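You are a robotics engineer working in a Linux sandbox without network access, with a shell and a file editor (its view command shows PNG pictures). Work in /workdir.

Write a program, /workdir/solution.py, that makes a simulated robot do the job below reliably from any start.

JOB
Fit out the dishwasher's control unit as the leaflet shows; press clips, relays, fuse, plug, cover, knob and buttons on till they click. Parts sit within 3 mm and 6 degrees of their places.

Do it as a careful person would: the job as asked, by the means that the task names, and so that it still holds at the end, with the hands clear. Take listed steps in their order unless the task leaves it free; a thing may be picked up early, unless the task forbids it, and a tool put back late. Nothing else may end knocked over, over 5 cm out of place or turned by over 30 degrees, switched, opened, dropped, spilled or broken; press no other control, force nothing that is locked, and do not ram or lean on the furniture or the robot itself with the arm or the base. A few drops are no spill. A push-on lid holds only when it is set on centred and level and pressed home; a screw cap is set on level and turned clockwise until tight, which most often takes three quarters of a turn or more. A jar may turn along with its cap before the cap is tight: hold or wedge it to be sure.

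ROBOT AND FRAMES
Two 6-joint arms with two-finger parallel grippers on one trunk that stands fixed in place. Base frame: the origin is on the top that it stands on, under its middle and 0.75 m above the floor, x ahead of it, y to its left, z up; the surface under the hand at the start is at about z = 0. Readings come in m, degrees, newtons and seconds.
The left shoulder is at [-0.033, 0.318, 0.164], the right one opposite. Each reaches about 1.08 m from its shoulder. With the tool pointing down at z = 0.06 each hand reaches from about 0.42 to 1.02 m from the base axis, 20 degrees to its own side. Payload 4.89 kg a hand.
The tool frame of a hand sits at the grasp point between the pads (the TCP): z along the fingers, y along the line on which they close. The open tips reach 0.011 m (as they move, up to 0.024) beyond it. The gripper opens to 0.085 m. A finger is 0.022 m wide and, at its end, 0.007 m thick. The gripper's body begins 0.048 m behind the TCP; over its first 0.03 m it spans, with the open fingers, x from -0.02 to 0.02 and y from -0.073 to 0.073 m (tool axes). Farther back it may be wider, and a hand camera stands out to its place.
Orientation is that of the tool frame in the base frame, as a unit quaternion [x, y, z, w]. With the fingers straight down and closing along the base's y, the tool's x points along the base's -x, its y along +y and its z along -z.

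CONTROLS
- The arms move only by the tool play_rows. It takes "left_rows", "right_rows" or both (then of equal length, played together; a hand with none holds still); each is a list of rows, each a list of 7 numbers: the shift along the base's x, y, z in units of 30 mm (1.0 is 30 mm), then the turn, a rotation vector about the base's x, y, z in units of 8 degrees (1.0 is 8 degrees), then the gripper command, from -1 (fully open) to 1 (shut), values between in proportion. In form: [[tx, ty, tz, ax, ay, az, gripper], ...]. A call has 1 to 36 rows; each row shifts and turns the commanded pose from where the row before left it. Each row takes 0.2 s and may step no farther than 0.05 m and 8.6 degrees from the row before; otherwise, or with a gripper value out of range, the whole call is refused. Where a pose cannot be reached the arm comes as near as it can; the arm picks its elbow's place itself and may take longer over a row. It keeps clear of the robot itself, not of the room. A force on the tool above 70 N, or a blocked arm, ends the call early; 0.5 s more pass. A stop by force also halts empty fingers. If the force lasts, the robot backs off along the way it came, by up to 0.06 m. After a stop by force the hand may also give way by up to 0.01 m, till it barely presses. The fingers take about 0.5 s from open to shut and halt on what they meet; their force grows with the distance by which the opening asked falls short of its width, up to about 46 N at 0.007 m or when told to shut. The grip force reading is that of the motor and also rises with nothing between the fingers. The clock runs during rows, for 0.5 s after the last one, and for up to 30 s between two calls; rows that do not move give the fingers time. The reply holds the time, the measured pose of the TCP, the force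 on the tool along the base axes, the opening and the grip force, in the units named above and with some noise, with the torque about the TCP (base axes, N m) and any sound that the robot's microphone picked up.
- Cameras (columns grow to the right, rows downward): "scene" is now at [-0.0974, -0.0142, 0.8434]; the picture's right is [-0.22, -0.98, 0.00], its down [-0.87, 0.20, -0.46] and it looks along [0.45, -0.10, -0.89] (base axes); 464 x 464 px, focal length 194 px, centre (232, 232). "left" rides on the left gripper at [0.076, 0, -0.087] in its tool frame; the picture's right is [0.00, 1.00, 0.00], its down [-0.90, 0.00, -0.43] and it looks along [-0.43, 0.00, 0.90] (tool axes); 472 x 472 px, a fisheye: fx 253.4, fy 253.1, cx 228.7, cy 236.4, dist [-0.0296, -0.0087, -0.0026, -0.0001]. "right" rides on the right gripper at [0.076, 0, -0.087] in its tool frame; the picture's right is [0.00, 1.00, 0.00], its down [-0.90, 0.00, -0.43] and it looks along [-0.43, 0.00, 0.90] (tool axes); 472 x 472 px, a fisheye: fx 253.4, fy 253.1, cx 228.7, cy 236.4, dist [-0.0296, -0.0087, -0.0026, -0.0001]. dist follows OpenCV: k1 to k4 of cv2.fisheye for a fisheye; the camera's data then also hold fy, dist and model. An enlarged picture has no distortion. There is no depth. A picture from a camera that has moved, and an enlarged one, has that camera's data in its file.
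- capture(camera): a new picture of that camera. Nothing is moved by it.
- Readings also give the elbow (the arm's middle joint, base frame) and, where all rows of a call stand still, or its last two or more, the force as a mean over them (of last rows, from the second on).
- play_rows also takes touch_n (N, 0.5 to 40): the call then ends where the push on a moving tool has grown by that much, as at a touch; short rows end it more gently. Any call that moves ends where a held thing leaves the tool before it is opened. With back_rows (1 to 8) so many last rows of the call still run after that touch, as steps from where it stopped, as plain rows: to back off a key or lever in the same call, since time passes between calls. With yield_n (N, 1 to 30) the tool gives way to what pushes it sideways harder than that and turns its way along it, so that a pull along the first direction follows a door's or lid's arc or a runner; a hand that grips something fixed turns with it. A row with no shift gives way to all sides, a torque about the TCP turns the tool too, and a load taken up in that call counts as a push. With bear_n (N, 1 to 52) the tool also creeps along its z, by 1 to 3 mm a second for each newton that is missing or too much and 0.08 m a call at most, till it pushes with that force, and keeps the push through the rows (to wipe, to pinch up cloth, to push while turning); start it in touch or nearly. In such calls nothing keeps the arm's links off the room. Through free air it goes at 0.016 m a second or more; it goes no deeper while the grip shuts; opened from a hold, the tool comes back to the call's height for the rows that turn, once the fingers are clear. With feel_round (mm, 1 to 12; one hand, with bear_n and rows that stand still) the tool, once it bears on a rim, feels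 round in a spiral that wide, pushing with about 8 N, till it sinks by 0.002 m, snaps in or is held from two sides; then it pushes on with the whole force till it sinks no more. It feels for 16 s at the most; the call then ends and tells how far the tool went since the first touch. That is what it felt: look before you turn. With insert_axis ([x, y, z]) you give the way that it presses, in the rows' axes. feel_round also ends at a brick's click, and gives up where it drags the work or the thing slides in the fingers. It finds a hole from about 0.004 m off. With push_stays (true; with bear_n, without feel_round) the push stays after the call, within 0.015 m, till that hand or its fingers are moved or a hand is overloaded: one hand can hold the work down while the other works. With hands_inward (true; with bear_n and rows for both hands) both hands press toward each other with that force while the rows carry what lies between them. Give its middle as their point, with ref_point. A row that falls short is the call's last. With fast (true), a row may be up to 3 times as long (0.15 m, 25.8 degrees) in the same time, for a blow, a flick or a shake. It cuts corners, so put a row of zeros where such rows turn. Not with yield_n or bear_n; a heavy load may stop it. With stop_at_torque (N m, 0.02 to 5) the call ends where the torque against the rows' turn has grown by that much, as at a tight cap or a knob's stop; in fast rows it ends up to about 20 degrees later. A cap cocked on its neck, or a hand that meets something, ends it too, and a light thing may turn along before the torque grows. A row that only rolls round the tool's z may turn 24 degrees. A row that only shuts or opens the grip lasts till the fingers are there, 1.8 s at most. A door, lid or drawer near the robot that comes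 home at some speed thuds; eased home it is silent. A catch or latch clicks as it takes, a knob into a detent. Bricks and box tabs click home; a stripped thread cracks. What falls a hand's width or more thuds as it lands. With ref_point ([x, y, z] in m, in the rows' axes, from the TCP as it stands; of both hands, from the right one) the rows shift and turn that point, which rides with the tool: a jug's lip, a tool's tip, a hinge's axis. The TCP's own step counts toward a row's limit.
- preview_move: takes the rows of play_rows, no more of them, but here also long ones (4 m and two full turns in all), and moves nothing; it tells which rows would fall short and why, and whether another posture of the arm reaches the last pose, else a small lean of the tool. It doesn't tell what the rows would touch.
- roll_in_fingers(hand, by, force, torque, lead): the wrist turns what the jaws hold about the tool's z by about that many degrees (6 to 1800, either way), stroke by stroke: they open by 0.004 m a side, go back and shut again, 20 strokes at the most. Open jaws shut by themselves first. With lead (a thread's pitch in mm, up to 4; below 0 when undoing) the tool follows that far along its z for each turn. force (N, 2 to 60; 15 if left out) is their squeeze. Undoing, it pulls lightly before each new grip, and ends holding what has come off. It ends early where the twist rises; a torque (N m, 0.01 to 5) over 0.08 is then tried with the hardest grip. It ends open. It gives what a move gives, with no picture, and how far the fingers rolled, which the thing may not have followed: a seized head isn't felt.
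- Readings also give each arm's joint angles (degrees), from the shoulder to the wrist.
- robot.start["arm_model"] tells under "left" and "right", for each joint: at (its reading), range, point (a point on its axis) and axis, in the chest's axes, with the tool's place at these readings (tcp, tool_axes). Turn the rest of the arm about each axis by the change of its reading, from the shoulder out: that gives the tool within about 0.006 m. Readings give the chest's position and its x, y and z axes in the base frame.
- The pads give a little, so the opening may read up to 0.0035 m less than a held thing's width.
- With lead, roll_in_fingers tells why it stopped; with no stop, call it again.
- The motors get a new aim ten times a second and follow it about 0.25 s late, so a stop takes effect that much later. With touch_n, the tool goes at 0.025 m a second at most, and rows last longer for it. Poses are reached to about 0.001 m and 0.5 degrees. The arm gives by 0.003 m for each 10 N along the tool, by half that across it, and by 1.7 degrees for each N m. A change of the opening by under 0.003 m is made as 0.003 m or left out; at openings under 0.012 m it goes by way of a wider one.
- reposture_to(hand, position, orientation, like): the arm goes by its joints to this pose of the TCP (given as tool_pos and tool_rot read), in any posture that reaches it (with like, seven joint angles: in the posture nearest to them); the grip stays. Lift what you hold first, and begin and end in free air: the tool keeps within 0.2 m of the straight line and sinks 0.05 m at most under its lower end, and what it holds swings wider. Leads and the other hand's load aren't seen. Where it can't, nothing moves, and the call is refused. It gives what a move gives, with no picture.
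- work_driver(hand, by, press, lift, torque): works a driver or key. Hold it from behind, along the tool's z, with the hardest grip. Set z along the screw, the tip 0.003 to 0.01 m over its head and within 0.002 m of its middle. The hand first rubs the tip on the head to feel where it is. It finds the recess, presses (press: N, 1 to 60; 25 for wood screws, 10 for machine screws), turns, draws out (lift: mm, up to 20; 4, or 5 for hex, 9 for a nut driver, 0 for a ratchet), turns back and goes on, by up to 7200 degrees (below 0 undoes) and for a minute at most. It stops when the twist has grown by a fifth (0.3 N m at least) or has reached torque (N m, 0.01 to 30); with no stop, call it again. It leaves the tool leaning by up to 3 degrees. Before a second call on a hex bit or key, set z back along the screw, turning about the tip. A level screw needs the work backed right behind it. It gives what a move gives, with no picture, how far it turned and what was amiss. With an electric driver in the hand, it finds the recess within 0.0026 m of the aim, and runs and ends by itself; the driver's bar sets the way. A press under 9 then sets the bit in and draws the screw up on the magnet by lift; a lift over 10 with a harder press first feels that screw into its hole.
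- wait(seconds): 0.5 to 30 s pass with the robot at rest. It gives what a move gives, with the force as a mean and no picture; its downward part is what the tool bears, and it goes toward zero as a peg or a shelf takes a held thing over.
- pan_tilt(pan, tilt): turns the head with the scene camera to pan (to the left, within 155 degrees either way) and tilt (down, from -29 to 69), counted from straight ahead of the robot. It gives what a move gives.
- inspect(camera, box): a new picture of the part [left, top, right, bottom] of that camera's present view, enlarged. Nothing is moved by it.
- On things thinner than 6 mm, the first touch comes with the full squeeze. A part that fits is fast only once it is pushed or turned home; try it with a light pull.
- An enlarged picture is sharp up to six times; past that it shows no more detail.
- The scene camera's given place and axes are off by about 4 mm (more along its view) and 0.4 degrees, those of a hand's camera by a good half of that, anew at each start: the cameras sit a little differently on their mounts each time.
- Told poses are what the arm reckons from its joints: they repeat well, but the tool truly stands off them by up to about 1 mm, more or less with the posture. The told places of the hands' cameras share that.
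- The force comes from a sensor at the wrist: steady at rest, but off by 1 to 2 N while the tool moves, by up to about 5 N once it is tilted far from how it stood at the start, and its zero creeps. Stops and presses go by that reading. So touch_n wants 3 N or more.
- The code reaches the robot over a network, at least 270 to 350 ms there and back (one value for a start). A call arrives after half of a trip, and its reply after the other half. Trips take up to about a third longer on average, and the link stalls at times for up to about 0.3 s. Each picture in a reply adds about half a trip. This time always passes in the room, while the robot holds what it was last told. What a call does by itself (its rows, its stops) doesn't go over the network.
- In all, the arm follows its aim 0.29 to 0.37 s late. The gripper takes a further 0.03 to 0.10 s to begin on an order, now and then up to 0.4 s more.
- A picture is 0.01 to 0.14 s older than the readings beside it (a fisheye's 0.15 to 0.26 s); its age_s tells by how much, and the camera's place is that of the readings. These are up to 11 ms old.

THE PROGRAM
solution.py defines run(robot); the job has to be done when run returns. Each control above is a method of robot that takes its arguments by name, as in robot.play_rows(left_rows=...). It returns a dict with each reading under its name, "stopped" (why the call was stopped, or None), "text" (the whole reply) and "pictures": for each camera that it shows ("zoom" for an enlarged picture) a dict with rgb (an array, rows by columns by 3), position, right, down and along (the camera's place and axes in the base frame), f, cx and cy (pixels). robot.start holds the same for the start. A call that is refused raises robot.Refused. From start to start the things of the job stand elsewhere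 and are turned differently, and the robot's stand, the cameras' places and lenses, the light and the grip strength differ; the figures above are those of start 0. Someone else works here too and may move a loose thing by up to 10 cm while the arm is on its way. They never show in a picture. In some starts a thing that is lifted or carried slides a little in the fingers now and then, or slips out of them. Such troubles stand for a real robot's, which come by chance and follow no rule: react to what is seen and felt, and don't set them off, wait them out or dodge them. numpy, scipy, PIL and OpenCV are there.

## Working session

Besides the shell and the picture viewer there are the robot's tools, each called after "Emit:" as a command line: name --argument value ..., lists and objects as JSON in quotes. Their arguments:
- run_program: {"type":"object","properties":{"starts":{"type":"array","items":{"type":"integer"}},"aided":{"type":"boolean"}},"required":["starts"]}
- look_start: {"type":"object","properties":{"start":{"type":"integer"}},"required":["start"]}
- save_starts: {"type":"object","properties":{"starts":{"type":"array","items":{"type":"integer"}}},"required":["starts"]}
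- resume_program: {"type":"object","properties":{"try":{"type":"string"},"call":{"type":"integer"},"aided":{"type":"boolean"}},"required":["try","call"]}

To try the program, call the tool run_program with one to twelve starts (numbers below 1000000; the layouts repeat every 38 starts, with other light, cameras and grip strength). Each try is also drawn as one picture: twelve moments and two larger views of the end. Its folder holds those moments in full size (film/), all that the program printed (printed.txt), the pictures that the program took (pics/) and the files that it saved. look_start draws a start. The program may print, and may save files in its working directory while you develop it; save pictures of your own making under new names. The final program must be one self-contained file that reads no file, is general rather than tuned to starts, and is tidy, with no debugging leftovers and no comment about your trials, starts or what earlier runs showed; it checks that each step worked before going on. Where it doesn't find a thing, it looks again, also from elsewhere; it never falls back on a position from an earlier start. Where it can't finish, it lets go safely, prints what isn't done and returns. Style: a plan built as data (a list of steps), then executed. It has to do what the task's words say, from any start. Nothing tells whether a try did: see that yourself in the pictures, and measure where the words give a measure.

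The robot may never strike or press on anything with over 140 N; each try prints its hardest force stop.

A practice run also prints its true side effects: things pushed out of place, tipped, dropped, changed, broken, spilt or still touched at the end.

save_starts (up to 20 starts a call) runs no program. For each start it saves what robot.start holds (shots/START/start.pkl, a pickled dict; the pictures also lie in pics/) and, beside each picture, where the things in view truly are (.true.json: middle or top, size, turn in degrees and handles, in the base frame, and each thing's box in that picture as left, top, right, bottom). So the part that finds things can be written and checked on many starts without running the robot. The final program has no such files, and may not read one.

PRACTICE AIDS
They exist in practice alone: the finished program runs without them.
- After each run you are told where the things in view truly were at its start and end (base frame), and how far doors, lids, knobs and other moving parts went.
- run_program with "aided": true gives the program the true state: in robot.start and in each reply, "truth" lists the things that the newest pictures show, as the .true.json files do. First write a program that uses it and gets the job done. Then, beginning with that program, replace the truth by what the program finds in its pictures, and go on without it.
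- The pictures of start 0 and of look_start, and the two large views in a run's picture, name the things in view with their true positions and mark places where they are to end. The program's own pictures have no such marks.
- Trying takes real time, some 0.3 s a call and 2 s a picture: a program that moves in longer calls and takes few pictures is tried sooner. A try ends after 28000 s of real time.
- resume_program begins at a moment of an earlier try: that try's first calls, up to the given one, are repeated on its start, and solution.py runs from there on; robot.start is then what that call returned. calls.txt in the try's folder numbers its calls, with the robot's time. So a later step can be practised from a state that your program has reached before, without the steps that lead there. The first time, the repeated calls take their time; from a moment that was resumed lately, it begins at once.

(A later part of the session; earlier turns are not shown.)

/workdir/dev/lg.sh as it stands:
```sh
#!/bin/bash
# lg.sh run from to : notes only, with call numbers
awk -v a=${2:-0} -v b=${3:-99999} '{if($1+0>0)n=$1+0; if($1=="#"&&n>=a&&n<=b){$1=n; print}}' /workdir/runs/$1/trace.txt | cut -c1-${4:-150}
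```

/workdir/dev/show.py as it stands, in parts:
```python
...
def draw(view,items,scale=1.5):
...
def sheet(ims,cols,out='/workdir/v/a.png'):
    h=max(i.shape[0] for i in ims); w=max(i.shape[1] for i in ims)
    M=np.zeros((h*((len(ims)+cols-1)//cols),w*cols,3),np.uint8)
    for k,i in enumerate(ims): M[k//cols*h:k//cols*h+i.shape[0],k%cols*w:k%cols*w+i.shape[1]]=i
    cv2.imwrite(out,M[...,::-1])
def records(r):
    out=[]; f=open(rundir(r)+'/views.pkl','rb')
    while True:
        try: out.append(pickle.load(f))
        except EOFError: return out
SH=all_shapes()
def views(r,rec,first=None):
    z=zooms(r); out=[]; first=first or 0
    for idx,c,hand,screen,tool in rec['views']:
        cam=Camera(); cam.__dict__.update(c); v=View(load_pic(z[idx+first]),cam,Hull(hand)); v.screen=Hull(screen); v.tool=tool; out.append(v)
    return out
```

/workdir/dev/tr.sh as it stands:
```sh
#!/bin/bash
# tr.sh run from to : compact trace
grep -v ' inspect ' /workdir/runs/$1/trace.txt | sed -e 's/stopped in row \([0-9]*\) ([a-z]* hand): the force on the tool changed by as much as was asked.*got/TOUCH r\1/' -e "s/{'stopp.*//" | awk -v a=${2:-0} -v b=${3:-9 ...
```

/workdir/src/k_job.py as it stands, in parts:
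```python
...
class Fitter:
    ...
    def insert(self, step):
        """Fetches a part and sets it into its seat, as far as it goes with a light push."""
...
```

Emit:
run_program --starts '[57,68,69,71,72,74,75,76,77]' --aided true

```text
start 57: the program ran to its end; ended at 300 s after 146 calls; force stops 0; side effects: none; picture: runs/028_start57/film.png
truly, at the start (base frame, m): control housing middle [0.2, -0.125, 0.025], turned 160.0 degrees; circuit card middle [0.227, 0.105, 0.044], turned 79.0 degrees; white clip middle [0.435, -0.398, 0.007], turned -4.0 degrees; white clip middle [0.366, -0.425, 0.016], turned -36.0 degrees; blue relay middle [0.393, 0.181, 0.018], turned -114.0 degrees; blue relay middle [0.456, -0.147, 0.009], turned 105.0 degrees; orange relay middle [0.476, -0.008, 0.011], turned 103.0 degrees; fuse middle [0.349, -0.094, 0.016], turned 8.0 degrees; coding plug middle [0.385, -0.128, 0.023], turned -90.0 degrees; control cover middle [0.268, -0.375, 0.036], turned -90.0 degrees; program knob middle [0.385, -0.21, 0.019], turned -90.0 degrees; green button middle [0.385, -0.28, 0.017], turned -90.0 degrees; red button middle [0.472, -0.247, 0.008], turned -8.0 degrees; teal napkin middle [0.42, -0.605, 0.019], its own corners [[0.491, -0.613, 0.002], [0.465, -0.687, 0.001], [0.424, -0.636, 0.049], [0.442, -0.522, 0.001]], 26% lying open; control unit parts board middle [0.31, -0.13, 0.009], turned -90.0 degrees; control unit leaflet middle [0.62, -0.174, 0.133], turned -91.0 degrees
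truly, at the end (base frame, m): control housing middle [0.268, -0.13, 0.028], turned -90.0 degrees; circuit card middle [0.269, -0.147, 0.051], turned -90.0 degrees; white clip middle [0.435, -0.398, 0.007], turned -4.0 degrees; white clip middle [0.366, -0.425, 0.016], turned -36.0 degrees; blue relay middle [0.393, 0.181, 0.018], turned -114.0 degrees; blue relay middle [0.456, -0.147, 0.009], turned 105.0 degrees; orange relay middle [0.476, -0.008, 0.011], turned 103.0 degrees; fuse middle [0.391, -0.344, 0.016], turned 30.0 degrees; coding plug middle [0.385, -0.128, 0.023], turned -90.0 degrees; control cover middle [0.268, -0.375, 0.036], turned -90.0 degrees; program knob middle [0.385, -0.21, 0.019], turned -90.0 degrees; green button middle [0.385, -0.28, 0.017], turned -90.0 degrees; red button middle [0.472, -0.247, 0.008], turned -8.0 degrees; teal napkin middle [0.42, -0.605, 0.019], its own corners [[0.491, -0.613, 0.002], [0.465, -0.687, 0.001], [0.424, -0.636, 0.049], [0.442, -0.522, 0.001]], 26% lying open; green shorts middle [0.502, 0.379, 0.031], its own corners (two of the hem, then the upper outer ends) [[0.542, 0.425, 0.001], [0.436, 0.406, 0.001], [0.424, 0.394, 0.034], [0.499, 0.484, 0.002]], the middle of its top edge [0.422, 0.344, 0.057], 22% lying open
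END card True cpu40 rss 307

start 68: the program ran to its end; ended at 460 s after 203 calls; force stops 0; side effects: none; picture: runs/028_start68/film.png
truly, at the start (base frame, m): control housing middle [0.2, -0.099, 0.025], turned 151.0 degrees; circuit card middle [0.189, 0.15, 0.04], turned 41.0 degrees; white clip middle [0.434, -0.446, 0.007], turned -85.0 degrees; white clip middle [0.383, -0.427, 0.016], turned -90.0 degrees; blue relay middle [0.356, 0.173, 0.018], turned 140.0 degrees; blue relay middle [0.437, -0.092, 0.013], turned -141.0 degrees; orange relay middle [0.459, 0.019, 0.011], turned -127.0 degrees; fuse middle [0.47, 0.071, 0.007], turned -88.0 degrees; coding plug middle [0.383, -0.127, 0.023], turned -90.0 degrees; control cover middle [0.266, -0.375, 0.036], turned -90.0 degrees; program knob middle [0.383, -0.209, 0.019], turned -90.0 degrees; green button middle [0.383, -0.279, 0.017], turned -90.0 degrees; red button middle [0.439, -0.298, 0.009], turned -99.0 degrees; control unit leaflet middle [0.612, -0.03, 0.133], turned -93.0 degrees; teal napkin middle [0.419, -0.606, 0.019], its own corners [[0.491, -0.614, 0.002], [0.465, -0.687, 0.001], [0.424, -0.636, 0.049], [0.442, -0.522, 0.001]], 26% lying open; control unit parts board middle [0.308, -0.13, 0.009], turned -90.0 degrees
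truly, at the end (base frame, m): control housing middle [0.266, -0.119, 0.028], turned -90.0 degrees; circuit card middle [0.267, -0.136, 0.051], turned -90.0 degrees; white clip middle [0.434, -0.446, 0.007], turned -85.0 degrees; white clip middle [0.222, -0.038, 0.023], turned -101.0 degrees; blue relay middle [0.356, 0.173, 0.018], turned 140.0 degrees; blue relay middle [0.437, -0.092, 0.013], turned -141.0 degrees; orange relay middle [0.459, 0.019, 0.011], turned -127.0 degrees; fuse middle [0.47, 0.071, 0.007], turned -88.0 degrees; coding plug middle [0.383, -0.127, 0.023], turned -90.0 degrees; control cover middle [0.266, -0.375, 0.036], turned -90.0 degrees; program knob middle [0.383, -0.209, 0.019], turned -90.0 degrees; green button middle [0.383, -0.279, 0.017], turned -90.0 degrees; red button middle [0.439, -0.298, 0.009], turned -99.0 degrees; teal napkin middle [0.419, -0.606, 0.019], its own corners [[0.491, -0.614, 0.002], [0.465, -0.687, 0.001], [0.424, -0.636, 0.049], [0.442, -0.522, 0.001]], 26% lying open; green shorts middle [0.502, 0.379, 0.031], its own corners (two of the hem, then the upper outer ends) [[0.543, 0.425, 0.001], [0.436, 0.405, 0.001], [0.424, 0.394, 0.034], [0.499, 0.484, 0.002]], the middle of its top edge [0.422, 0.344, 0.057], 22% lying open
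149 INJECT drop first clip [-1. 24.]
151 first clip: the first clip slipped out
157 first clip: no hand can take the first clip
163 first clip: no hand can take the first clip
195 first clip: no hand can take the first clip
201 first clip: no hand can take the first clip
END first clip False cpu142 rss 312

start 69: the program ran to its end; ended at 1144 s after 586 calls; force stops 0; side effects: none; picture: runs/028_start69/film.png
truly, at the start (base frame, m): control housing middle [0.199, -0.073, 0.027], turned 130.0 degrees; circuit card middle [0.245, 0.177, 0.044], turned -81.0 degrees; white clip middle [0.375, -0.36, 0.016], turned 137.0 degrees; white clip middle [0.432, -0.35, 0.007], turned -102.0 degrees; blue relay middle [0.345, 0.165, 0.018], turned 170.0 degrees; blue relay middle [0.463, -0.035, 0.009], turned -141.0 degrees; orange relay middle [0.46, -0.257, 0.011], turned -8.0 degrees; fuse middle [0.466, 0.094, 0.007], turned -130.0 degrees; coding plug middle [0.382, -0.079, 0.023], turned -90.0 degrees; control cover middle [0.264, -0.326, 0.036], turned -90.0 degrees; program knob middle [0.382, -0.161, 0.019], turned -90.0 degrees; green button middle [0.381, -0.231, 0.017], turned -90.0 degrees; red button middle [0.415, -0.215, 0.017], turned -123.0 degrees; control unit leaflet middle [0.611, -0.052, 0.133], turned -87.0 degrees; teal napkin middle [0.42, -0.555, 0.019], its own corners [[0.491, -0.563, 0.002], [0.465, -0.637, 0.001], [0.424, -0.586, 0.049], [0.442, -0.472, 0.001]], 26% lying open; control unit parts board middle [0.307, -0.081, 0.009], turned -90.0 degrees
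truly, at the end (base frame, m): control housing middle [0.269, -0.071, 0.028], turned -89.0 degrees; circuit card middle [0.27, -0.088, 0.051], turned -89.0 degrees; white clip middle [0.224, -0.015, 0.034], turned 136.0 degrees; white clip middle [0.315, -0.161, 0.034], turned -10.0 degrees; blue relay middle [0.283, -0.07, 0.04], turned -88.0 degrees; blue relay middle [0.301, -0.029, 0.041], turned -89.0 degrees; orange relay middle [0.46, -0.257, 0.011], turned -8.0 degrees; fuse middle [0.466, 0.094, 0.007], turned -130.0 degrees; coding plug middle [0.382, -0.079, 0.023], turned -90.0 degrees; control cover middle [0.264, -0.326, 0.036], turned -90.0 degrees; program knob middle [0.382, -0.161, 0.019], turned -90.0 degrees; green button middle [0.381, -0.231, 0.017], turned -90.0 degrees; red button middle [0.416, -0.215, 0.017], turned -123.0 degrees; teal napkin middle [0.42, -0.555, 0.019], its own corners [[0.491, -0.563, 0.002], [0.465, -0.637, 0.001], [0.424, -0.586, 0.049], [0.442, -0.472, 0.001]], 26% lying open; green shorts middle [0.502, 0.429, 0.031], its own corners (two of the hem, then the upper outer ends) [[0.542, 0.475, 0.001], [0.436, 0.456, 0.001], [0.424, 0.444, 0.034], [0.499, 0.534, 0.002]], the middle of its top edge [0.422, 0.394, 0.057], 22% lying open
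167 INJECT drop second clip [6. 2.]
169 second clip: the second clip slipped out
224 second clip: the second clip slipped out
308 first blue relay: the first blue relay slipped out
397 INJECT drop second blue relay [26. 16.]
399 second blue relay: the second blue relay slipped out
535 second blue relay: the card is not where it was
578 second blue relay: no hand can take the second blue relay
584 second blue relay: no hand can take the second blue relay
END second blue relay False cpu184 rss 314

start 71: the program ran to its end; ended at 1427 s after 804 calls; force stops 0; side effects: none; picture: runs/028_start71/film.png
truly, at the start (base frame, m): control housing middle [0.199, 0.0, 0.025], turned -18.0 degrees; circuit card middle [0.238, 0.215, 0.044], turned -174.0 degrees; white clip middle [0.416, -0.253, 0.016], turned 5.0 degrees; white clip middle [0.373, -0.312, 0.016], turned -59.0 degrees; blue relay middle [0.422, 0.202, 0.018], turned 71.0 degrees; blue relay middle [0.347, 0.004, 0.018], turned 3.0 degrees; orange relay middle [0.442, -0.157, 0.014], turned -81.0 degrees; fuse middle [0.464, 0.049, 0.007], turned 92.0 degrees; coding plug middle [0.385, -0.028, 0.023], turned -90.0 degrees; control cover middle [0.268, -0.275, 0.036], turned -90.0 degrees; program knob middle [0.385, -0.11, 0.019], turned -90.0 degrees; green button middle [0.385, -0.18, 0.017], turned -90.0 degrees; red button middle [0.454, -0.021, 0.008], turned 43.0 degrees; control unit leaflet middle [0.603, -0.056, 0.133], turned -90.0 degrees; teal napkin middle [0.419, -0.506, 0.019], its own corners [[0.491, -0.514, 0.002], [0.465, -0.587, 0.001], [0.424, -0.536, 0.049], [0.442, -0.422, 0.001]], 26% lying open; control unit parts board middle [0.31, -0.03,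 0.009], turned -90.0 degrees
truly, at the end (base frame, m): control housing middle [0.268, -0.019, 0.028], turned -91.0 degrees; circuit card middle [0.267, -0.037, 0.051], turned -91.0 degrees; white clip middle [0.31, -0.111, 0.034], turned 9.0 degrees; white clip middle [0.224, 0.038, 0.034], turned -46.0 degrees; blue relay middle [0.299, -0.017, 0.042], turned -90.0 degrees; blue relay middle [0.3, 0.021, 0.041], turned 89.0 degrees; orange relay middle [0.299, -0.059, 0.043], turned -90.0 degrees; fuse middle [0.26, 0.021, 0.041], turned -91.0 degrees; coding plug middle [0.27, -0.097, 0.039], turned -91.0 degrees; control cover middle [0.268, -0.019, 0.056], turned -91.0 degrees; program knob middle [0.229, -0.006, 0.078], turned -90.0 degrees; green button middle [0.229, -0.054, 0.075], turned -89.0 degrees; red button middle [0.228, -0.088, 0.075], turned -14.0 degrees; teal napkin middle [0.419, -0.506, 0.019], its own corners [[0.491, -0.514, 0.002], [0.465, -0.587, 0.001], [0.424, -0.536, 0.049], [0.442, -0.422, 0.001]], 26% lying open; green shorts middle [0.502, 0.479, 0.031], its own corners (two of the hem, then the upper outer ends) [[0.543, 0.525, 0.001], [0.436, 0.505, 0.001], [0.424, 0.494, 0.034], [0.499, 0.584, 0.002]], the middle of its top edge [0.422, 0.444, 0.057], 22% lying open
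147 INJECT drop card [-17.   2.]
149 card: the card slipped out
401 INJECT drop orange relay [18.  9.]
403 orange relay: the orange relay slipped out
416 orange relay: the fingers met something on their way to the orange relay
430 orange relay: the fingers met something on their way to the orange relay
474 orange relay: the fingers met something on their way to the orange relay
775 INJECT drop red button [-21. -32.]
777 red button: the red button slipped out
END red button True cpu137 rss 323

start 72: the program ran to its end; ended at 1546 s after 811 calls; force stops 0; side effects: none; picture: runs/028_start72/film.png
truly, at the start (base frame, m): control housing middle [0.206, -0.138, 0.026], turned 153.0 degrees; circuit card middle [0.178, 0.124, 0.039], turned -20.0 degrees; white clip middle [0.417, -0.401, 0.016], turned 145.0 degrees; white clip middle [0.411, -0.433, 0.016], turned 165.0 degrees; blue relay middle [0.323, 0.127, 0.018], turned 141.0 degrees; blue relay middle [0.477, -0.05, 0.009], turned -97.0 degrees; orange relay middle [0.419, -0.042, 0.02], turned -8.0 degrees; fuse middle [0.332, 0.055, 0.016], turned -120.0 degrees; coding plug middle [0.385, -0.128, 0.023], turned -90.0 degrees; control cover middle [0.268, -0.375, 0.036], turned -90.0 degrees; program knob middle [0.385, -0.21, 0.019], turned -90.0 degrees; green button middle [0.385, -0.28, 0.017], turned -90.0 degrees; red button middle [0.461, -0.127, 0.008], turned 157.0 degrees; teal napkin middle [0.419, -0.606, 0.019], its own corners [[0.491, -0.614, 0.002], [0.465, -0.687, 0.001], [0.424, -0.636, 0.049], [0.442, -0.522, 0.001]], 26% lying open; control unit leaflet middle [0.61, -0.117, 0.133], turned -89.0 degrees; control unit parts board middle [0.31, -0.13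, 0.009], turned -90.0 degrees
truly, at the end (base frame, m): control housing middle [0.268, -0.121, 0.028], turned -90.0 degrees; circuit card middle [0.267, -0.138, 0.051], turned -90.0 degrees; white clip middle [0.312, -0.212, 0.034], turned 150.0 degrees; white clip middle [0.223, -0.064, 0.034], turned 169.0 degrees; blue relay middle [0.299, -0.08, 0.042], turned 90.0 degrees; blue relay middle [0.299, -0.118, 0.042], turned -89.0 degrees; orange relay middle [0.262, -0.148, 0.062], turned 4.0 degrees; fuse middle [0.332, 0.055, 0.016], turned -120.0 degrees; coding plug middle [0.385, -0.128, 0.023], turned -90.0 degrees; control cover middle [0.268, -0.375, 0.036], turned -90.0 degrees; program knob middle [0.385, -0.21, 0.019], turned -90.0 degrees; green button middle [0.385, -0.28, 0.017], turned -90.0 degrees; red button middle [0.461, -0.127, 0.008], turned 157.0 degrees; teal napkin middle [0.419, -0.606, 0.019], its own corners [[0.491, -0.614, 0.002], [0.465, -0.687, 0.001], [0.424, -0.636, 0.049], [0.442, -0.522, 0.001]], 26% lying open; green shorts middle [0.502, 0.379, 0.031], its own corners (two of the hem, then the upper outer ends) [[0.543, 0.425, 0.001], [0.436, 0.405, 0.001], [0.424, 0.394, 0.034], [0.499, 0.484, 0.002]], the middle of its top edge [0.422, 0.344, 0.057], 22% lying open
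118 card: the card slipped out
275 INJECT drop first blue relay [ 24. -35.]
277 first blue relay: the first blue relay slipped out
401 orange relay: the orange relay slipped out
474 INJECT drop orange relay [-19. -27.]
476 orange relay: the orange relay slipped out
591 orange relay: the orange relay is nowhere to be seen
705 orange relay: the orange relay is nowhere to be seen
809 orange relay: the orange relay is nowhere to be seen
END orange relay False cpu263 rss 339

start 74: the program ran to its end; ended at 1118 s after 584 calls; force stops 0; side effects: none; picture: runs/028_start74/film.png
truly, at the start (base frame, m): control housing middle [0.268, -0.12, 0.028], turned -90.0 degrees; circuit card middle [0.21, 0.144, 0.042], turned 60.0 degrees; white clip middle [0.364, -0.405, 0.016], turned -36.0 degrees; white clip middle [0.355, -0.368, 0.016], turned 166.0 degrees; blue relay middle [0.398, 0.177, 0.018], turned 175.0 degrees; blue relay middle [0.417, 0.072, 0.018], turned 179.0 degrees; orange relay middle [0.442, -0.11, 0.011], turned 92.0 degrees; fuse middle [0.466, -0.165, 0.007], turned 47.0 degrees; coding plug middle [0.385, -0.128, 0.023], turned -90.0 degrees; control cover middle [0.268, -0.375, 0.036], turned -90.0 degrees; program knob middle [0.385, -0.21, 0.019], turned -90.0 degrees; green button middle [0.385, -0.28, 0.017], turned -90.0 degrees; red button middle [0.453, -0.29, 0.008], turned -85.0 degrees; teal napkin middle [0.419, -0.606, 0.019], its own corners [[0.491, -0.614, 0.002], [0.465, -0.687, 0.001], [0.424, -0.636, 0.049], [0.442, -0.522, 0.001]], 26% lying open; control unit leaflet middle [0.614, -0.22, 0.133], turned -86.0 degrees; control unit parts board middle [0.31, -0.13, 0.009], turned -90.0 degrees
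truly, at the end (base frame, m): control housing middle [0.268, -0.12, 0.028], turned -90.0 degrees; circuit card middle [0.268, -0.137, 0.051], turned -90.0 degrees; white clip middle [0.312, -0.211, 0.034], turned -36.0 degrees; white clip middle [0.224, -0.063, 0.034], turned 171.0 degrees; blue relay middle [0.3, -0.079, 0.042], turned 89.0 degrees; blue relay middle [0.3, -0.117, 0.041], turned 90.0 degrees; orange relay middle [0.3, -0.159, 0.043], turned -90.0 degrees; fuse middle [0.278, -0.062, 0.039], turned -113.0 degrees; coding plug middle [0.385, -0.128, 0.023], turned -90.0 degrees; control cover middle [0.268, -0.375, 0.036], turned -90.0 degrees; program knob middle [0.385, -0.21, 0.019], turned -90.0 degrees; green button middle [0.385, -0.28, 0.017], turned -90.0 degrees; red button middle [0.453, -0.29, 0.008], turned -85.0 degrees; teal napkin middle [0.419, -0.606, 0.019], its own corners [[0.491, -0.614, 0.002], [0.465, -0.687, 0.001], [0.424, -0.636, 0.049], [0.442, -0.522, 0.001]], 26% lying open; green shorts middle [0.502, 0.379, 0.031], its own corners (two of the hem, then the upper outer ends) [[0.543, 0.425, 0.001], [0.436, 0.405, 0.001], [0.424, 0.394, 0.034], [0.499, 0.484, 0.002]], the middle of its top edge [0.422, 0.344, 0.057], 22% lying open
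97 INJECT drop card [28.  1.]
99 card: the card slipped out
179 first clip: the fingers did not get hold of the first clip
530 INJECT drop fuse [12. 12.]
532 fuse: the fuse slipped out
538 fuse: no hand can take the fuse
544 fuse: no hand can take the fuse
576 fuse: no hand can take the fuse
582 fuse: no hand can take the fuse
END fuse False cpu181 rss 320

start 75: the program ran to its end; ended at 1852 s after 1070 calls; force stops 0; side effects: none; picture: runs/028_start75/film.png
truly, at the start (base frame, m): control housing middle [0.268, -0.12, 0.028], turned -90.0 degrees; circuit card middle [0.224, 0.145, 0.044], turned 42.0 degrees; white clip middle [0.433, -0.363, 0.007], turned -28.0 degrees; white clip middle [0.357, -0.365, 0.016], turned -65.0 degrees; blue relay middle [0.415, 0.164, 0.018], turned -29.0 degrees; blue relay middle [0.443, -0.16, 0.009], turned -16.0 degrees; orange relay middle [0.441, -0.019, 0.014], turned -78.0 degrees; fuse middle [0.424, 0.019, 0.016], turned 3.0 degrees; coding plug middle [0.385, -0.128, 0.023], turned -90.0 degrees; control cover middle [0.268, -0.375, 0.036], turned -90.0 degrees; program knob middle [0.385, -0.21, 0.019], turned -90.0 degrees; green button middle [0.385, -0.28, 0.017], turned -90.0 degrees; red button middle [0.46, -0.068, 0.008], turned -147.0 degrees; control unit leaflet middle [0.611, -0.141, 0.133], turned -87.0 degrees; teal napkin middle [0.419, -0.606, 0.019], its own corners [[0.491, -0.614, 0.002], [0.465, -0.687, 0.001], [0.424, -0.636, 0.049], [0.442, -0.522, 0.001]], 26% lying open; control unit parts board middle [0.31, -0.13, 0.009], turned -90.0 degrees
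truly, at the end (base frame, m): control housing middle [0.268, -0.12, 0.028], turned -90.0 degrees; circuit card middle [0.268, -0.138, 0.051], turned -90.0 degrees; white clip middle [0.312, -0.211, 0.034], turned 18.0 degrees; white clip middle [0.224, -0.063, 0.034], turned -59.0 degrees; blue relay middle [0.3, -0.08, 0.041], turned -90.0 degrees; blue relay middle [0.3, -0.118, 0.041], turned -90.0 degrees; orange relay middle [0.3, -0.159, 0.043], turned 90.0 degrees; fuse middle [0.26, -0.08, 0.04], turned 90.0 degrees; coding plug middle [0.272, -0.198, 0.039], turned -90.0 degrees; control cover middle [0.268, -0.12, 0.056], turned -90.0 degrees; program knob middle [0.23, -0.108, 0.078], turned -99.0 degrees; green button middle [0.23, -0.156, 0.075], turned -87.0 degrees; red button middle [0.256, -0.185, 0.075], turned 131.0 degrees; teal napkin middle [0.419, -0.606, 0.019], its own corners [[0.491, -0.614, 0.002], [0.465, -0.687, 0.001], [0.424, -0.636, 0.049], [0.442, -0.522, 0.001]], 26% lying open; green shorts middle [0.502, 0.379, 0.031], its own corners (two of the hem, then the upper outer ends) [[0.543, 0.425, 0.001], [0.436, 0.405, 0.001], [0.424, 0.394, 0.034], [0.499, 0.484, 0.002]], the middle of its top edge [0.422, 0.344, 0.057], 22% lying open
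148 INJECT drop second clip [-20. -24.]
150 second clip: the second clip slipped out
311 INJECT drop second blue relay [11. 13.]
313 second blue relay: the second blue relay slipped out
361 second blue relay: the fingers met something on their way to the second blue relay
666 INJECT drop knob [30. 18.]
668 knob: the knob slipped out
772 INJECT drop red button [30. 31.]
774 red button: the red button slipped out
846 red button: the red button is nowhere to be seen
920 red button: the red button is nowhere to be seen
994 red button: the red button is nowhere to be seen
1068 red button: the red button is nowhere to be seen
END red button False cpu214 rss 325

start 76: the program ran to its end; ended at 1140 s after 613 calls; force stops 0; side effects: none; picture: runs/028_start76/film.png
truly, at the start (base frame, m): control housing middle [0.268, -0.12, 0.028], turned -90.0 degrees; circuit card middle [0.263, 0.145, 0.044], turned 93.0 degrees; white clip middle [0.356, -0.372, 0.016], turned 59.0 degrees; white clip middle [0.434, -0.37, 0.007], turned -37.0 degrees; blue relay middle [0.413, 0.189, 0.018], turned 73.0 degrees; blue relay middle [0.469, -0.082, 0.009], turned -68.0 degrees; orange relay middle [0.452, -0.188, 0.011], turned 105.0 degrees; fuse middle [0.471, -0.008, 0.007], turned 65.0 degrees; coding plug middle [0.385, -0.128, 0.023], turned -90.0 degrees; control cover middle [0.268, -0.375, 0.036], turned -90.0 degrees; program knob middle [0.385, -0.21, 0.019], turned -90.0 degrees; green button middle [0.385, -0.28, 0.017], turned -90.0 degrees; red button middle [0.452, -0.312, 0.008], turned -47.0 degrees; control unit leaflet middle [0.62, -0.128, 0.133], turned -88.0 degrees; teal napkin middle [0.419, -0.606, 0.019], its own corners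 [[0.491, -0.614, 0.002], [0.465, -0.687, 0.001], [0.424, -0.636, 0.049], [0.442, -0.522, 0.001]], 26% lying open; control unit parts board middle [0.31, -0.13, 0.009], turned -90.0 degrees
truly, at the end (base frame, m): control housing middle [0.268, -0.12, 0.028], turned -90.0 degrees; circuit card middle [0.268, -0.137, 0.051], turned -90.0 degrees; white clip middle [0.225, -0.063, 0.034], turned 64.0 degrees; white clip middle [0.312, -0.211, 0.034], turned -35.0 degrees; blue relay middle [0.3, -0.117, 0.041], turned 90.0 degrees; blue relay middle [0.3, -0.079, 0.042], turned -90.0 degrees; orange relay middle [0.3, -0.159, 0.043], turned -90.0 degrees; fuse middle [0.26, -0.079, 0.04], turned -90.0 degrees; coding plug middle [0.272, -0.197, 0.039], turned 90.0 degrees; control cover middle [0.268, -0.12, 0.056], turned -90.0 degrees; program knob middle [0.23, -0.107, 0.078], turned 6.0 degrees; green button middle [0.23, -0.155, 0.075], turned -41.0 degrees; red button middle [0.23, -0.189, 0.075], turned 49.0 degrees; teal napkin middle [0.419, -0.606, 0.019], its own corners [[0.491, -0.614, 0.002], [0.465, -0.687, 0.001], [0.424, -0.636, 0.049], [0.442, -0.522, 0.001]], 26% lying open; green shorts middle [0.502, 0.379, 0.031], its own corners (two of the hem, then the upper outer ends) [[0.543, 0.425, 0.001], [0.436, 0.405, 0.001], [0.424, 0.394, 0.034], [0.499, 0.484, 0.002]], the middle of its top edge [0.422, 0.344, 0.057], 22% lying open
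253 second blue relay: the second blue relay slipped out
END red button True cpu80 rss 304

start 77: the program ran to its end; ended at 1275 s after 705 calls; force stops 0; side effects: none; picture: runs/028_start77/film.png
truly, at the start (base frame, m): control housing middle [0.231, -0.015, 0.026], turned 171.0 degrees; circuit card middle [0.162, 0.168, 0.035], turned 98.0 degrees; white clip middle [0.429, -0.279, 0.007], turned 84.0 degrees; white clip middle [0.377, -0.293, 0.016], turned -141.0 degrees; blue relay middle [0.381, 0.272, 0.018], turned -23.0 degrees; blue relay middle [0.476, 0.169, 0.009], turned -76.0 degrees; orange relay middle [0.42, 0.14, 0.02], turned 148.0 degrees; fuse middle [0.488, 0.098, 0.007], turned 14.0 degrees; coding plug middle [0.381, -0.027, 0.023], turned -90.0 degrees; control cover middle [0.264, -0.274, 0.036], turned -90.0 degrees; program knob middle [0.381, -0.109, 0.019], turned -90.0 degrees; green button middle [0.381, -0.179, 0.017], turned -90.0 degrees; red button middle [0.438, -0.162, 0.008], turned 56.0 degrees; control unit leaflet middle [0.572, -0.144, 0.133], turned -88.0 degrees; teal napkin middle [0.419, -0.506, 0.019], its own corners [[0.491, -0.514, 0.002], [0.465, -0.587, 0.001], [0.424, -0.536, 0.049], [0.442, -0.422, 0.001]], 26% lying open; control unit parts board middle [0.306, -0.029, 0.009], turned -90.0 degrees
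truly, at the end (base frame, m): control housing middle [0.264, -0.04, 0.028], turned -90.0 degrees; circuit card middle [0.263, -0.056, 0.051], turned -90.0 degrees; white clip middle [0.307, -0.131, 0.034], turned -119.0 degrees; white clip middle [0.22, 0.018, 0.034], turned -137.0 degrees; blue relay middle [0.296, 0.001, 0.042], turned -90.0 degrees; blue relay middle [0.295, -0.037, 0.041], turned -91.0 degrees; orange relay middle [0.295, -0.079, 0.043], turned 90.0 degrees; fuse middle [0.256, 0.002, 0.04], turned -91.0 degrees; coding plug middle [0.267, -0.116, 0.04], turned -91.0 degrees; control cover middle [0.264, -0.04, 0.056], turned -90.0 degrees; program knob middle [0.226, -0.026, 0.078], turned -91.0 degrees; green button middle [0.225, -0.074, 0.075], turned -74.0 degrees; red button middle [0.225, -0.108, 0.075], turned 55.0 degrees; teal napkin middle [0.419, -0.506, 0.019], its own corners [[0.491, -0.514, 0.002], [0.465, -0.587, 0.001], [0.424, -0.536, 0.049], [0.442, -0.422, 0.001]], 26% lying open; green shorts middle [0.502, 0.479, 0.031], its own corners (two of the hem, then the upper outer ends) [[0.543, 0.525, 0.001], [0.436, 0.505, 0.001], [0.424, 0.494, 0.034], [0.499, 0.584, 0.002]], the middle of its top edge [0.422, 0.444, 0.057], 22% lying open
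136 INJECT drop first clip [20.  4.]
138 first clip: the first clip slipped out
351 INJECT drop orange relay [-18. -12.]
353 orange relay: the orange relay slipped out
471 INJECT drop plug [-13.  -8.]
473 plug: the plug slipped out
648 INJECT drop green button [ 21. -29.]
650 green button: the green button slipped out
END red button True cpu122 rss 301
```

```bash
cd /workdir; for p in "69 224" "69 308" "72 118" "72 401" "76 253"; do set -- $p; echo == $p; dev/lg.sh 028_start$1 $(($2-14)) $2 110 | grep move; dev/tr.sh 028_start$1 $(($2-3)) $2 | grep -E "^[0-9]+ t" | sed -e "s/ f\[[^]]*\]//" -e 's/([a-z]* hand): the held thing left.*//' | cut -c1-90; done; dev/lg.sh 028_start57 80 130 130; dev/tr.sh 028_start57 106 114 150
```

```text
== 69 224
213 move r second clip w15 o29 lean 0>0 up90 to [ 392. -329. 16.] 1.4s
221 t418.8 r n3  p[338.4, -143.1, 38.9] g14.9  
222 t420.8 r n5  p[338.3, -143.4, 89.4] g14.9  
224 t423.5 r n36  p[371.0, -160.3, 88.3] g0.0 stopped in row 7 
== 69 308
300 move r first blue relay w17 o31 lean 0>0 up0 to [283. -31. 28.] 0.1s
306 t578.1 r n14 {'touch_n': 5.0} p[390.6, -313.4, 46.9] g30.7  
307 t579.9 r n3  p[390.6, -313.4, 46.9] g16.8  
308 t581.6 r n5  p[389.8, -313.4, 97.0] g0.0 stopped in row 5 
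== 72 118
108 move l card w14 o28 lean 7>0 up0 to [ 267. -138. 24.] 0.1s
115 t214.6 l n3  p[169.6, 121.0, 45.5] g14.0  
116 t216.5 l n5  p[169.5, 121.2, 95.8] g14.0  
118 t218.9 l n16  p[192.0, 58.6, 125.6] g0.0 stopped in row 5 
== 72 401
388 move r orange relay w28 o42 lean 30>60 up0 to [ 394. -396. 9.] 0.2s
399 t747.8 r n19  p[406.8, -375.2, 86.2] g28.1  
401 t750.8 r n14 {'touch_n': 5.1} p[407.4, -374.1, 58.4] g0.0 stopped in row 8 
== 76 253
245 move l second blue relay w17 o31 lean 0>0 up0 to [ 300. -118. 28.] 0.0s
251 t469.6 l n14 {'touch_n': 5.0} p[357.6, 200.7, 47.2] g30.8  
252 t471.5 l n3  p[357.6, 200.7, 47.2] g16.8  
253 t473.2 l n5  p[357.3, 200.7, 97.5] g0.0 stopped in row 5 
82 confirm fuse 0.95 err[0.4, 0.3, -1.8] lean90/90 yaw8/8.0
83 short 0.7
89 grip [ 0. -0.2 -1. ] [-0.4 2.6 0.1] err[0.1, -0.8, -0.2] lean90/90 yaw30/30.0
90 short -0.2
92 move r housing w6 o20 lean 3>0 up0 to [ 269. -131. 9.] 0.1s
98 confirm housing 0.97 err[1.6, 0.4, -1.7] lean2/2 yaw160/160.0
99 short 0.2
105 grip [0. 0. 0.] [0. 0. 0.] err[0.9, -0.2, -1.2] lean0/0 yaw-90/-90.0
106 short -0.8
114 examine housing 2 0.8 err[1.4, -0.1, -0.2] lean0/0 yaw-90/-90.0
114 STEP housing True saved s1 02:57:59 cpu39
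122 examine card 2 0.78 err[0.2, -0.2, -0.2] lean0/0 yaw79/79.0
122 move l card w14 o28 lean 0>0 up0 to [ 269. -147. 24.] 0.0s
127 confirm card 0.82 err[0.0, 0.1, -0.4] lean0/0 yaw79/79.0
128 short 0.6
106 t219.8 r n14 {'touch_n': 10.399999999999999} p[331.2, -130.2, 42.2] f[0.0, 0.5, -4.6] g5.9 TOUCH r14"}
#   short -0.8
107 t221.6 r n3  p[331.1, -130.1, 42.3] f[0.3, 0.2, -0.1] g20.0  
108 t223.6 r n5  p[331.0, -130.4, 92.2] f[0.2, -0.6, -0.3] g20.0  
110 t228.9 r n20  p[365.8, -211.1, 197.8] f[0.0, -0.3, -0.5] g20.0  
113 t232.6 r n9  p[268.5, -48.2, 198.3] f[-0.2, -1.1, 0.1] g20.0  
# examine housing 2 0.8 err[1.4, -0.1, -0.2] lean0/0 yaw-90/-90.0
# STEP housing True saved s1 02:57:59 cpu39
```

```bash
cd /workdir && dev/lg.sh 028_start72 474 600 120; dev/lg.sh 028_start69 397 590 120; dev/lg.sh 028_start71 401 500 120; python - <<'E'
import sys; sys.path.insert(0,'/workdir/dev')
from show import *
ims=[]
for k,n0 in ((68,157),(69,578),(72,490),(74,538),(71,410)):
    r=f'/workdir/runs/028_start{k}'; R=[x for x in records(r) if x['kind']=='identify' and x['n']<=n0]
    rec=R[-1]; print(k,rec['n'],rec['name'],np.round(rec['res'][1:],2))
    for v in views(r,rec)[:2]: ims.append(draw(v,[(SH[rec['name']],rec['res'][0])],.75))
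sheet(ims,4)
E
```

```text
474 TROUBLE INJECT drop orange relay [-19. -27.]
476 TROUBLE orange relay: the orange relay slipped out
485 examine orange relay FAILED [0.28 0.04] err[17.9, -38.2, -19.4] lean3/90 yaw91/4.0
503 examine orange relay FAILED [0.28 0.04] err[115.3, 13.9, -38.5] lean83/90 yaw87/4.0
509 examine orange relay FAILED [0.24 0.06] err[115.1, 206.4, -36.5] lean79/90 yaw85/4.0
541 examine orange relay FAILED [0.25 0.02] err[129.5, 12.5, -33.8] lean88/90 yaw-87/4.0
549 examine orange relay FAILED [0.15 0.01] err[262.3, 648.2, -53.2] lean73/90 yaw174/4.0
555 examine orange relay FAILED [0.11 0.01] err[285.0, 642.7, -54.6] lean95/90 yaw-103/4.0
585 examine orange relay FAILED [0.19 0.02] err[254.8, 650.0, -49.9] lean65/90 yaw119/4.0
591 examine orange relay FAILED [0.17 0.01] err[213.7, 639.4, -58.3] lean100/90 yaw-98/4.0
591 TROUBLE orange relay: the orange relay is nowhere to be seen
599 examine card 2 0.74 err[0.1, -0.7, -0.2] lean0/0 yaw-89/-90.0
397 TROUBLE INJECT drop second blue relay [26. 16.]
399 TROUBLE second blue relay: the second blue relay slipped out
405 examine second blue relay FAILED [0.33 0.14] err[19.1, 16.1, -19.7] lean0/90 yaw-90/157.0
433 examine second blue relay 2 [0.81 0.16] err[1.0, -1.6, 1.0] lean90/90 yaw95/157.0
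439 examine card 2 0.81 err[0.0, -1.6, -0.2] lean0/0 yaw-90/-90.0
439 move r second blue relay w28 o42 lean 0>0 up90 to [ 403. -305. 23.] 5.3s
445 confirm second blue relay 0.89 err[0.3, -1.1, 1.0] lean90/90 yaw-4/157.0
446 short -0.7
451 grip [0. 0. 0.] [0. 0. 0.] err[-1.0, -0.5, 0.4] lean90/90 yaw-60/53.0
452 short 0.8
463 examine second blue relay 3 [0.8 0.22] err[-0.8, -1.1, 1.1] lean90/90 yaw-117/-175.0
463 move r second blue relay w17 o31 lean 30>60 up0 to [ 391. -298. 9.] 0.2s
469 confirm second blue relay 0.95 err[-1.7, -0.1, 1.1] lean90/90 yaw-103/-175.0
470 short -1.0
475 grip [0. 0. 0.] [0. 0. 0.] err[1.4, -1.3, 1.9] lean0/1 yaw150/-29.0
476 short 1.6
484 examine second blue relay 2 [0.83 0.33] err[0.2, -1.1, -0.0] lean0/0 yaw150/-30.0
484 move r second blue relay w17 o31 lean 0>0 up0 to [284. -70. 28.] 0.0s
489 confirm second blue relay 0.97 err[-1.1, -0.0, -0.0] lean0/0 yaw150/-30.0
490 short 0.4
495 grip [ 0.3 -0.2 3.2] [ 0.2 1.3 -0.6] err[-0.2, -1.1, 1.1] lean2/1 yaw91/-90.0
496 confirm card 0.94 err[0.1, -1.0, -0.2] lean0/0 yaw-90/-90.0
497 short 3.5
506 pressed False grip calls 8 moved [-0.4 -1.2 -2.3] turned [ 0.2 -0.6 0.2]
512 confirm second blue relay 0.78 err[0.1, -1.6, -2.2] lean1/7 yaw89/-91.0
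513 short 3.1
521 pressed False poke calls 8 moved [-1.6 -3.1 -1.2] turned [-0.3 -5.4 0.2]
523 confirm card 0.91 err[0.1, -0.5, -0.2] lean0/0 yaw-90/-90.0
523 confirm second blue relay 0.8 err[-0.8, -2.3, 0.8] lean1/8 yaw90/-90.0
523 move r second blue relay w17 o31 lean 1>0 up0 to [284. -69. 28.] 0.0s
528 confirm second blue relay 0.82 err[-1.1, -3.5, 0.8] lean1/8 yaw90/-90.0
529 short -0.5
534 grip [ 3.8 0.2 -1.9] [-0.7 8.2 0.1] err[-0.5, 0.4, 2.3] lean8/7 yaw90/-90.0
535 TROUBLE second blue relay: the card is not where it was
538 short 3.5
546 examine card FAILED 0.29 err[-17.9, -0.5, -0.2] lean0/0 yaw-90/-89.0
572 examine card 2 0.8 err[-0.4, -1.6, -0.2] lean0/0 yaw-89/-89.0
578 examine second blue relay 2 [0.76 0.17] err[-0.1, -1.3, 1.1] lean0/0 yaw93/-88.0
578 no move second blue relay 0.7s
578 no move second blue relay 21.5s
578 TROUBLE second blue relay: no hand can take the second blue relay
584 examine second blue relay 2 [0.82 0.23] err[-0.3, -1.3, 1.6] lean0/0 yaw93/-88.0
584 no move second blue relay 0.8s
584 no move second blue relay 21.0s
584 TROUBLE second blue relay: no hand can take the second blue relay
584 STEP second blue relay False saved s6 03:20:06 cpu184
401 TROUBLE INJECT drop orange relay [18. 9.]
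403 TROUBLE orange relay: the orange relay slipped out
409 examine orange relay 2 [0.83 0.34] err[-0.4, -1.0, 0.9] lean89/90 yaw-180/180.0
409 move r orange relay w28 o42 lean 40>60 up0 to [ 394. -290. 9.] 0.9s
415 confirm orange relay 0.73 err[-0.5, 0.6, 0.9] lean90/90 yaw-179/180.0
416 short 2.7
416 TROUBLE orange relay: the fingers met something on their way to the orange relay
423 examine orange relay 2 [0.83 0.37] err[-0.3, -0.8, 0.7] lean89/90 yaw-180/180.0
423 move r orange relay w28 o42 lean 34>70 up0 to [ 394. -250. 9.] 1.3s
429 confirm orange relay 0.84 err[-0.2, 0.4, 0.7] lean89/90 yaw-180/180.0
430 short 14.1
430 TROUBLE orange relay: the fingers met something on their way to the orange relay
455 examine orange relay FAILED [0.15 0. ] err[60.3, 22.1, -16.7] lean81/90 yaw88/180.0
461 examine orange relay 2 [0.78 0.3 ] err[-0.2, -0.3, 1.0] lean89/90 yaw-180/180.0
467 examine card 2 0.82 err[-0.1, -0.1, -0.2] lean0/0 yaw-90/-90.0
467 move l orange relay w28 o42 lean 37>65 up0 to [320. 210. 9.] 1.1s
473 confirm orange relay 0.78 err[0.1, -0.0, 1.0] lean90/90 yaw-180/180.0
474 short 14.8
474 TROUBLE orange relay: the fingers met something on their way to the orange relay
481 examine orange relay 2 [0.81 0.34] err[-0.2, -0.3, 1.1] lean90/90 yaw180/180.0
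481 move l orange relay w28 o42 lean 44>55 up0 to [ 394. -255. 9.] 1.0s
487 confirm orange relay 0.83 err[0.1, 0.6, 1.1] lean90/90 yaw-180/180.0
488 short -0.3
493 grip [0. 0. 0.] [0. 0. 0.] err[-2.1, 2.1, 1.8] lean0/0 yaw-30/-29.0
494 short 1.9
68 157 first clip [0.9  0.35]
69 578 first blue relay [0.76 0.17]
72 485 orange relay [0.28 0.04]
74 538 fuse [0.85 0.18]
71 409 orange relay [0.83 0.34]
```

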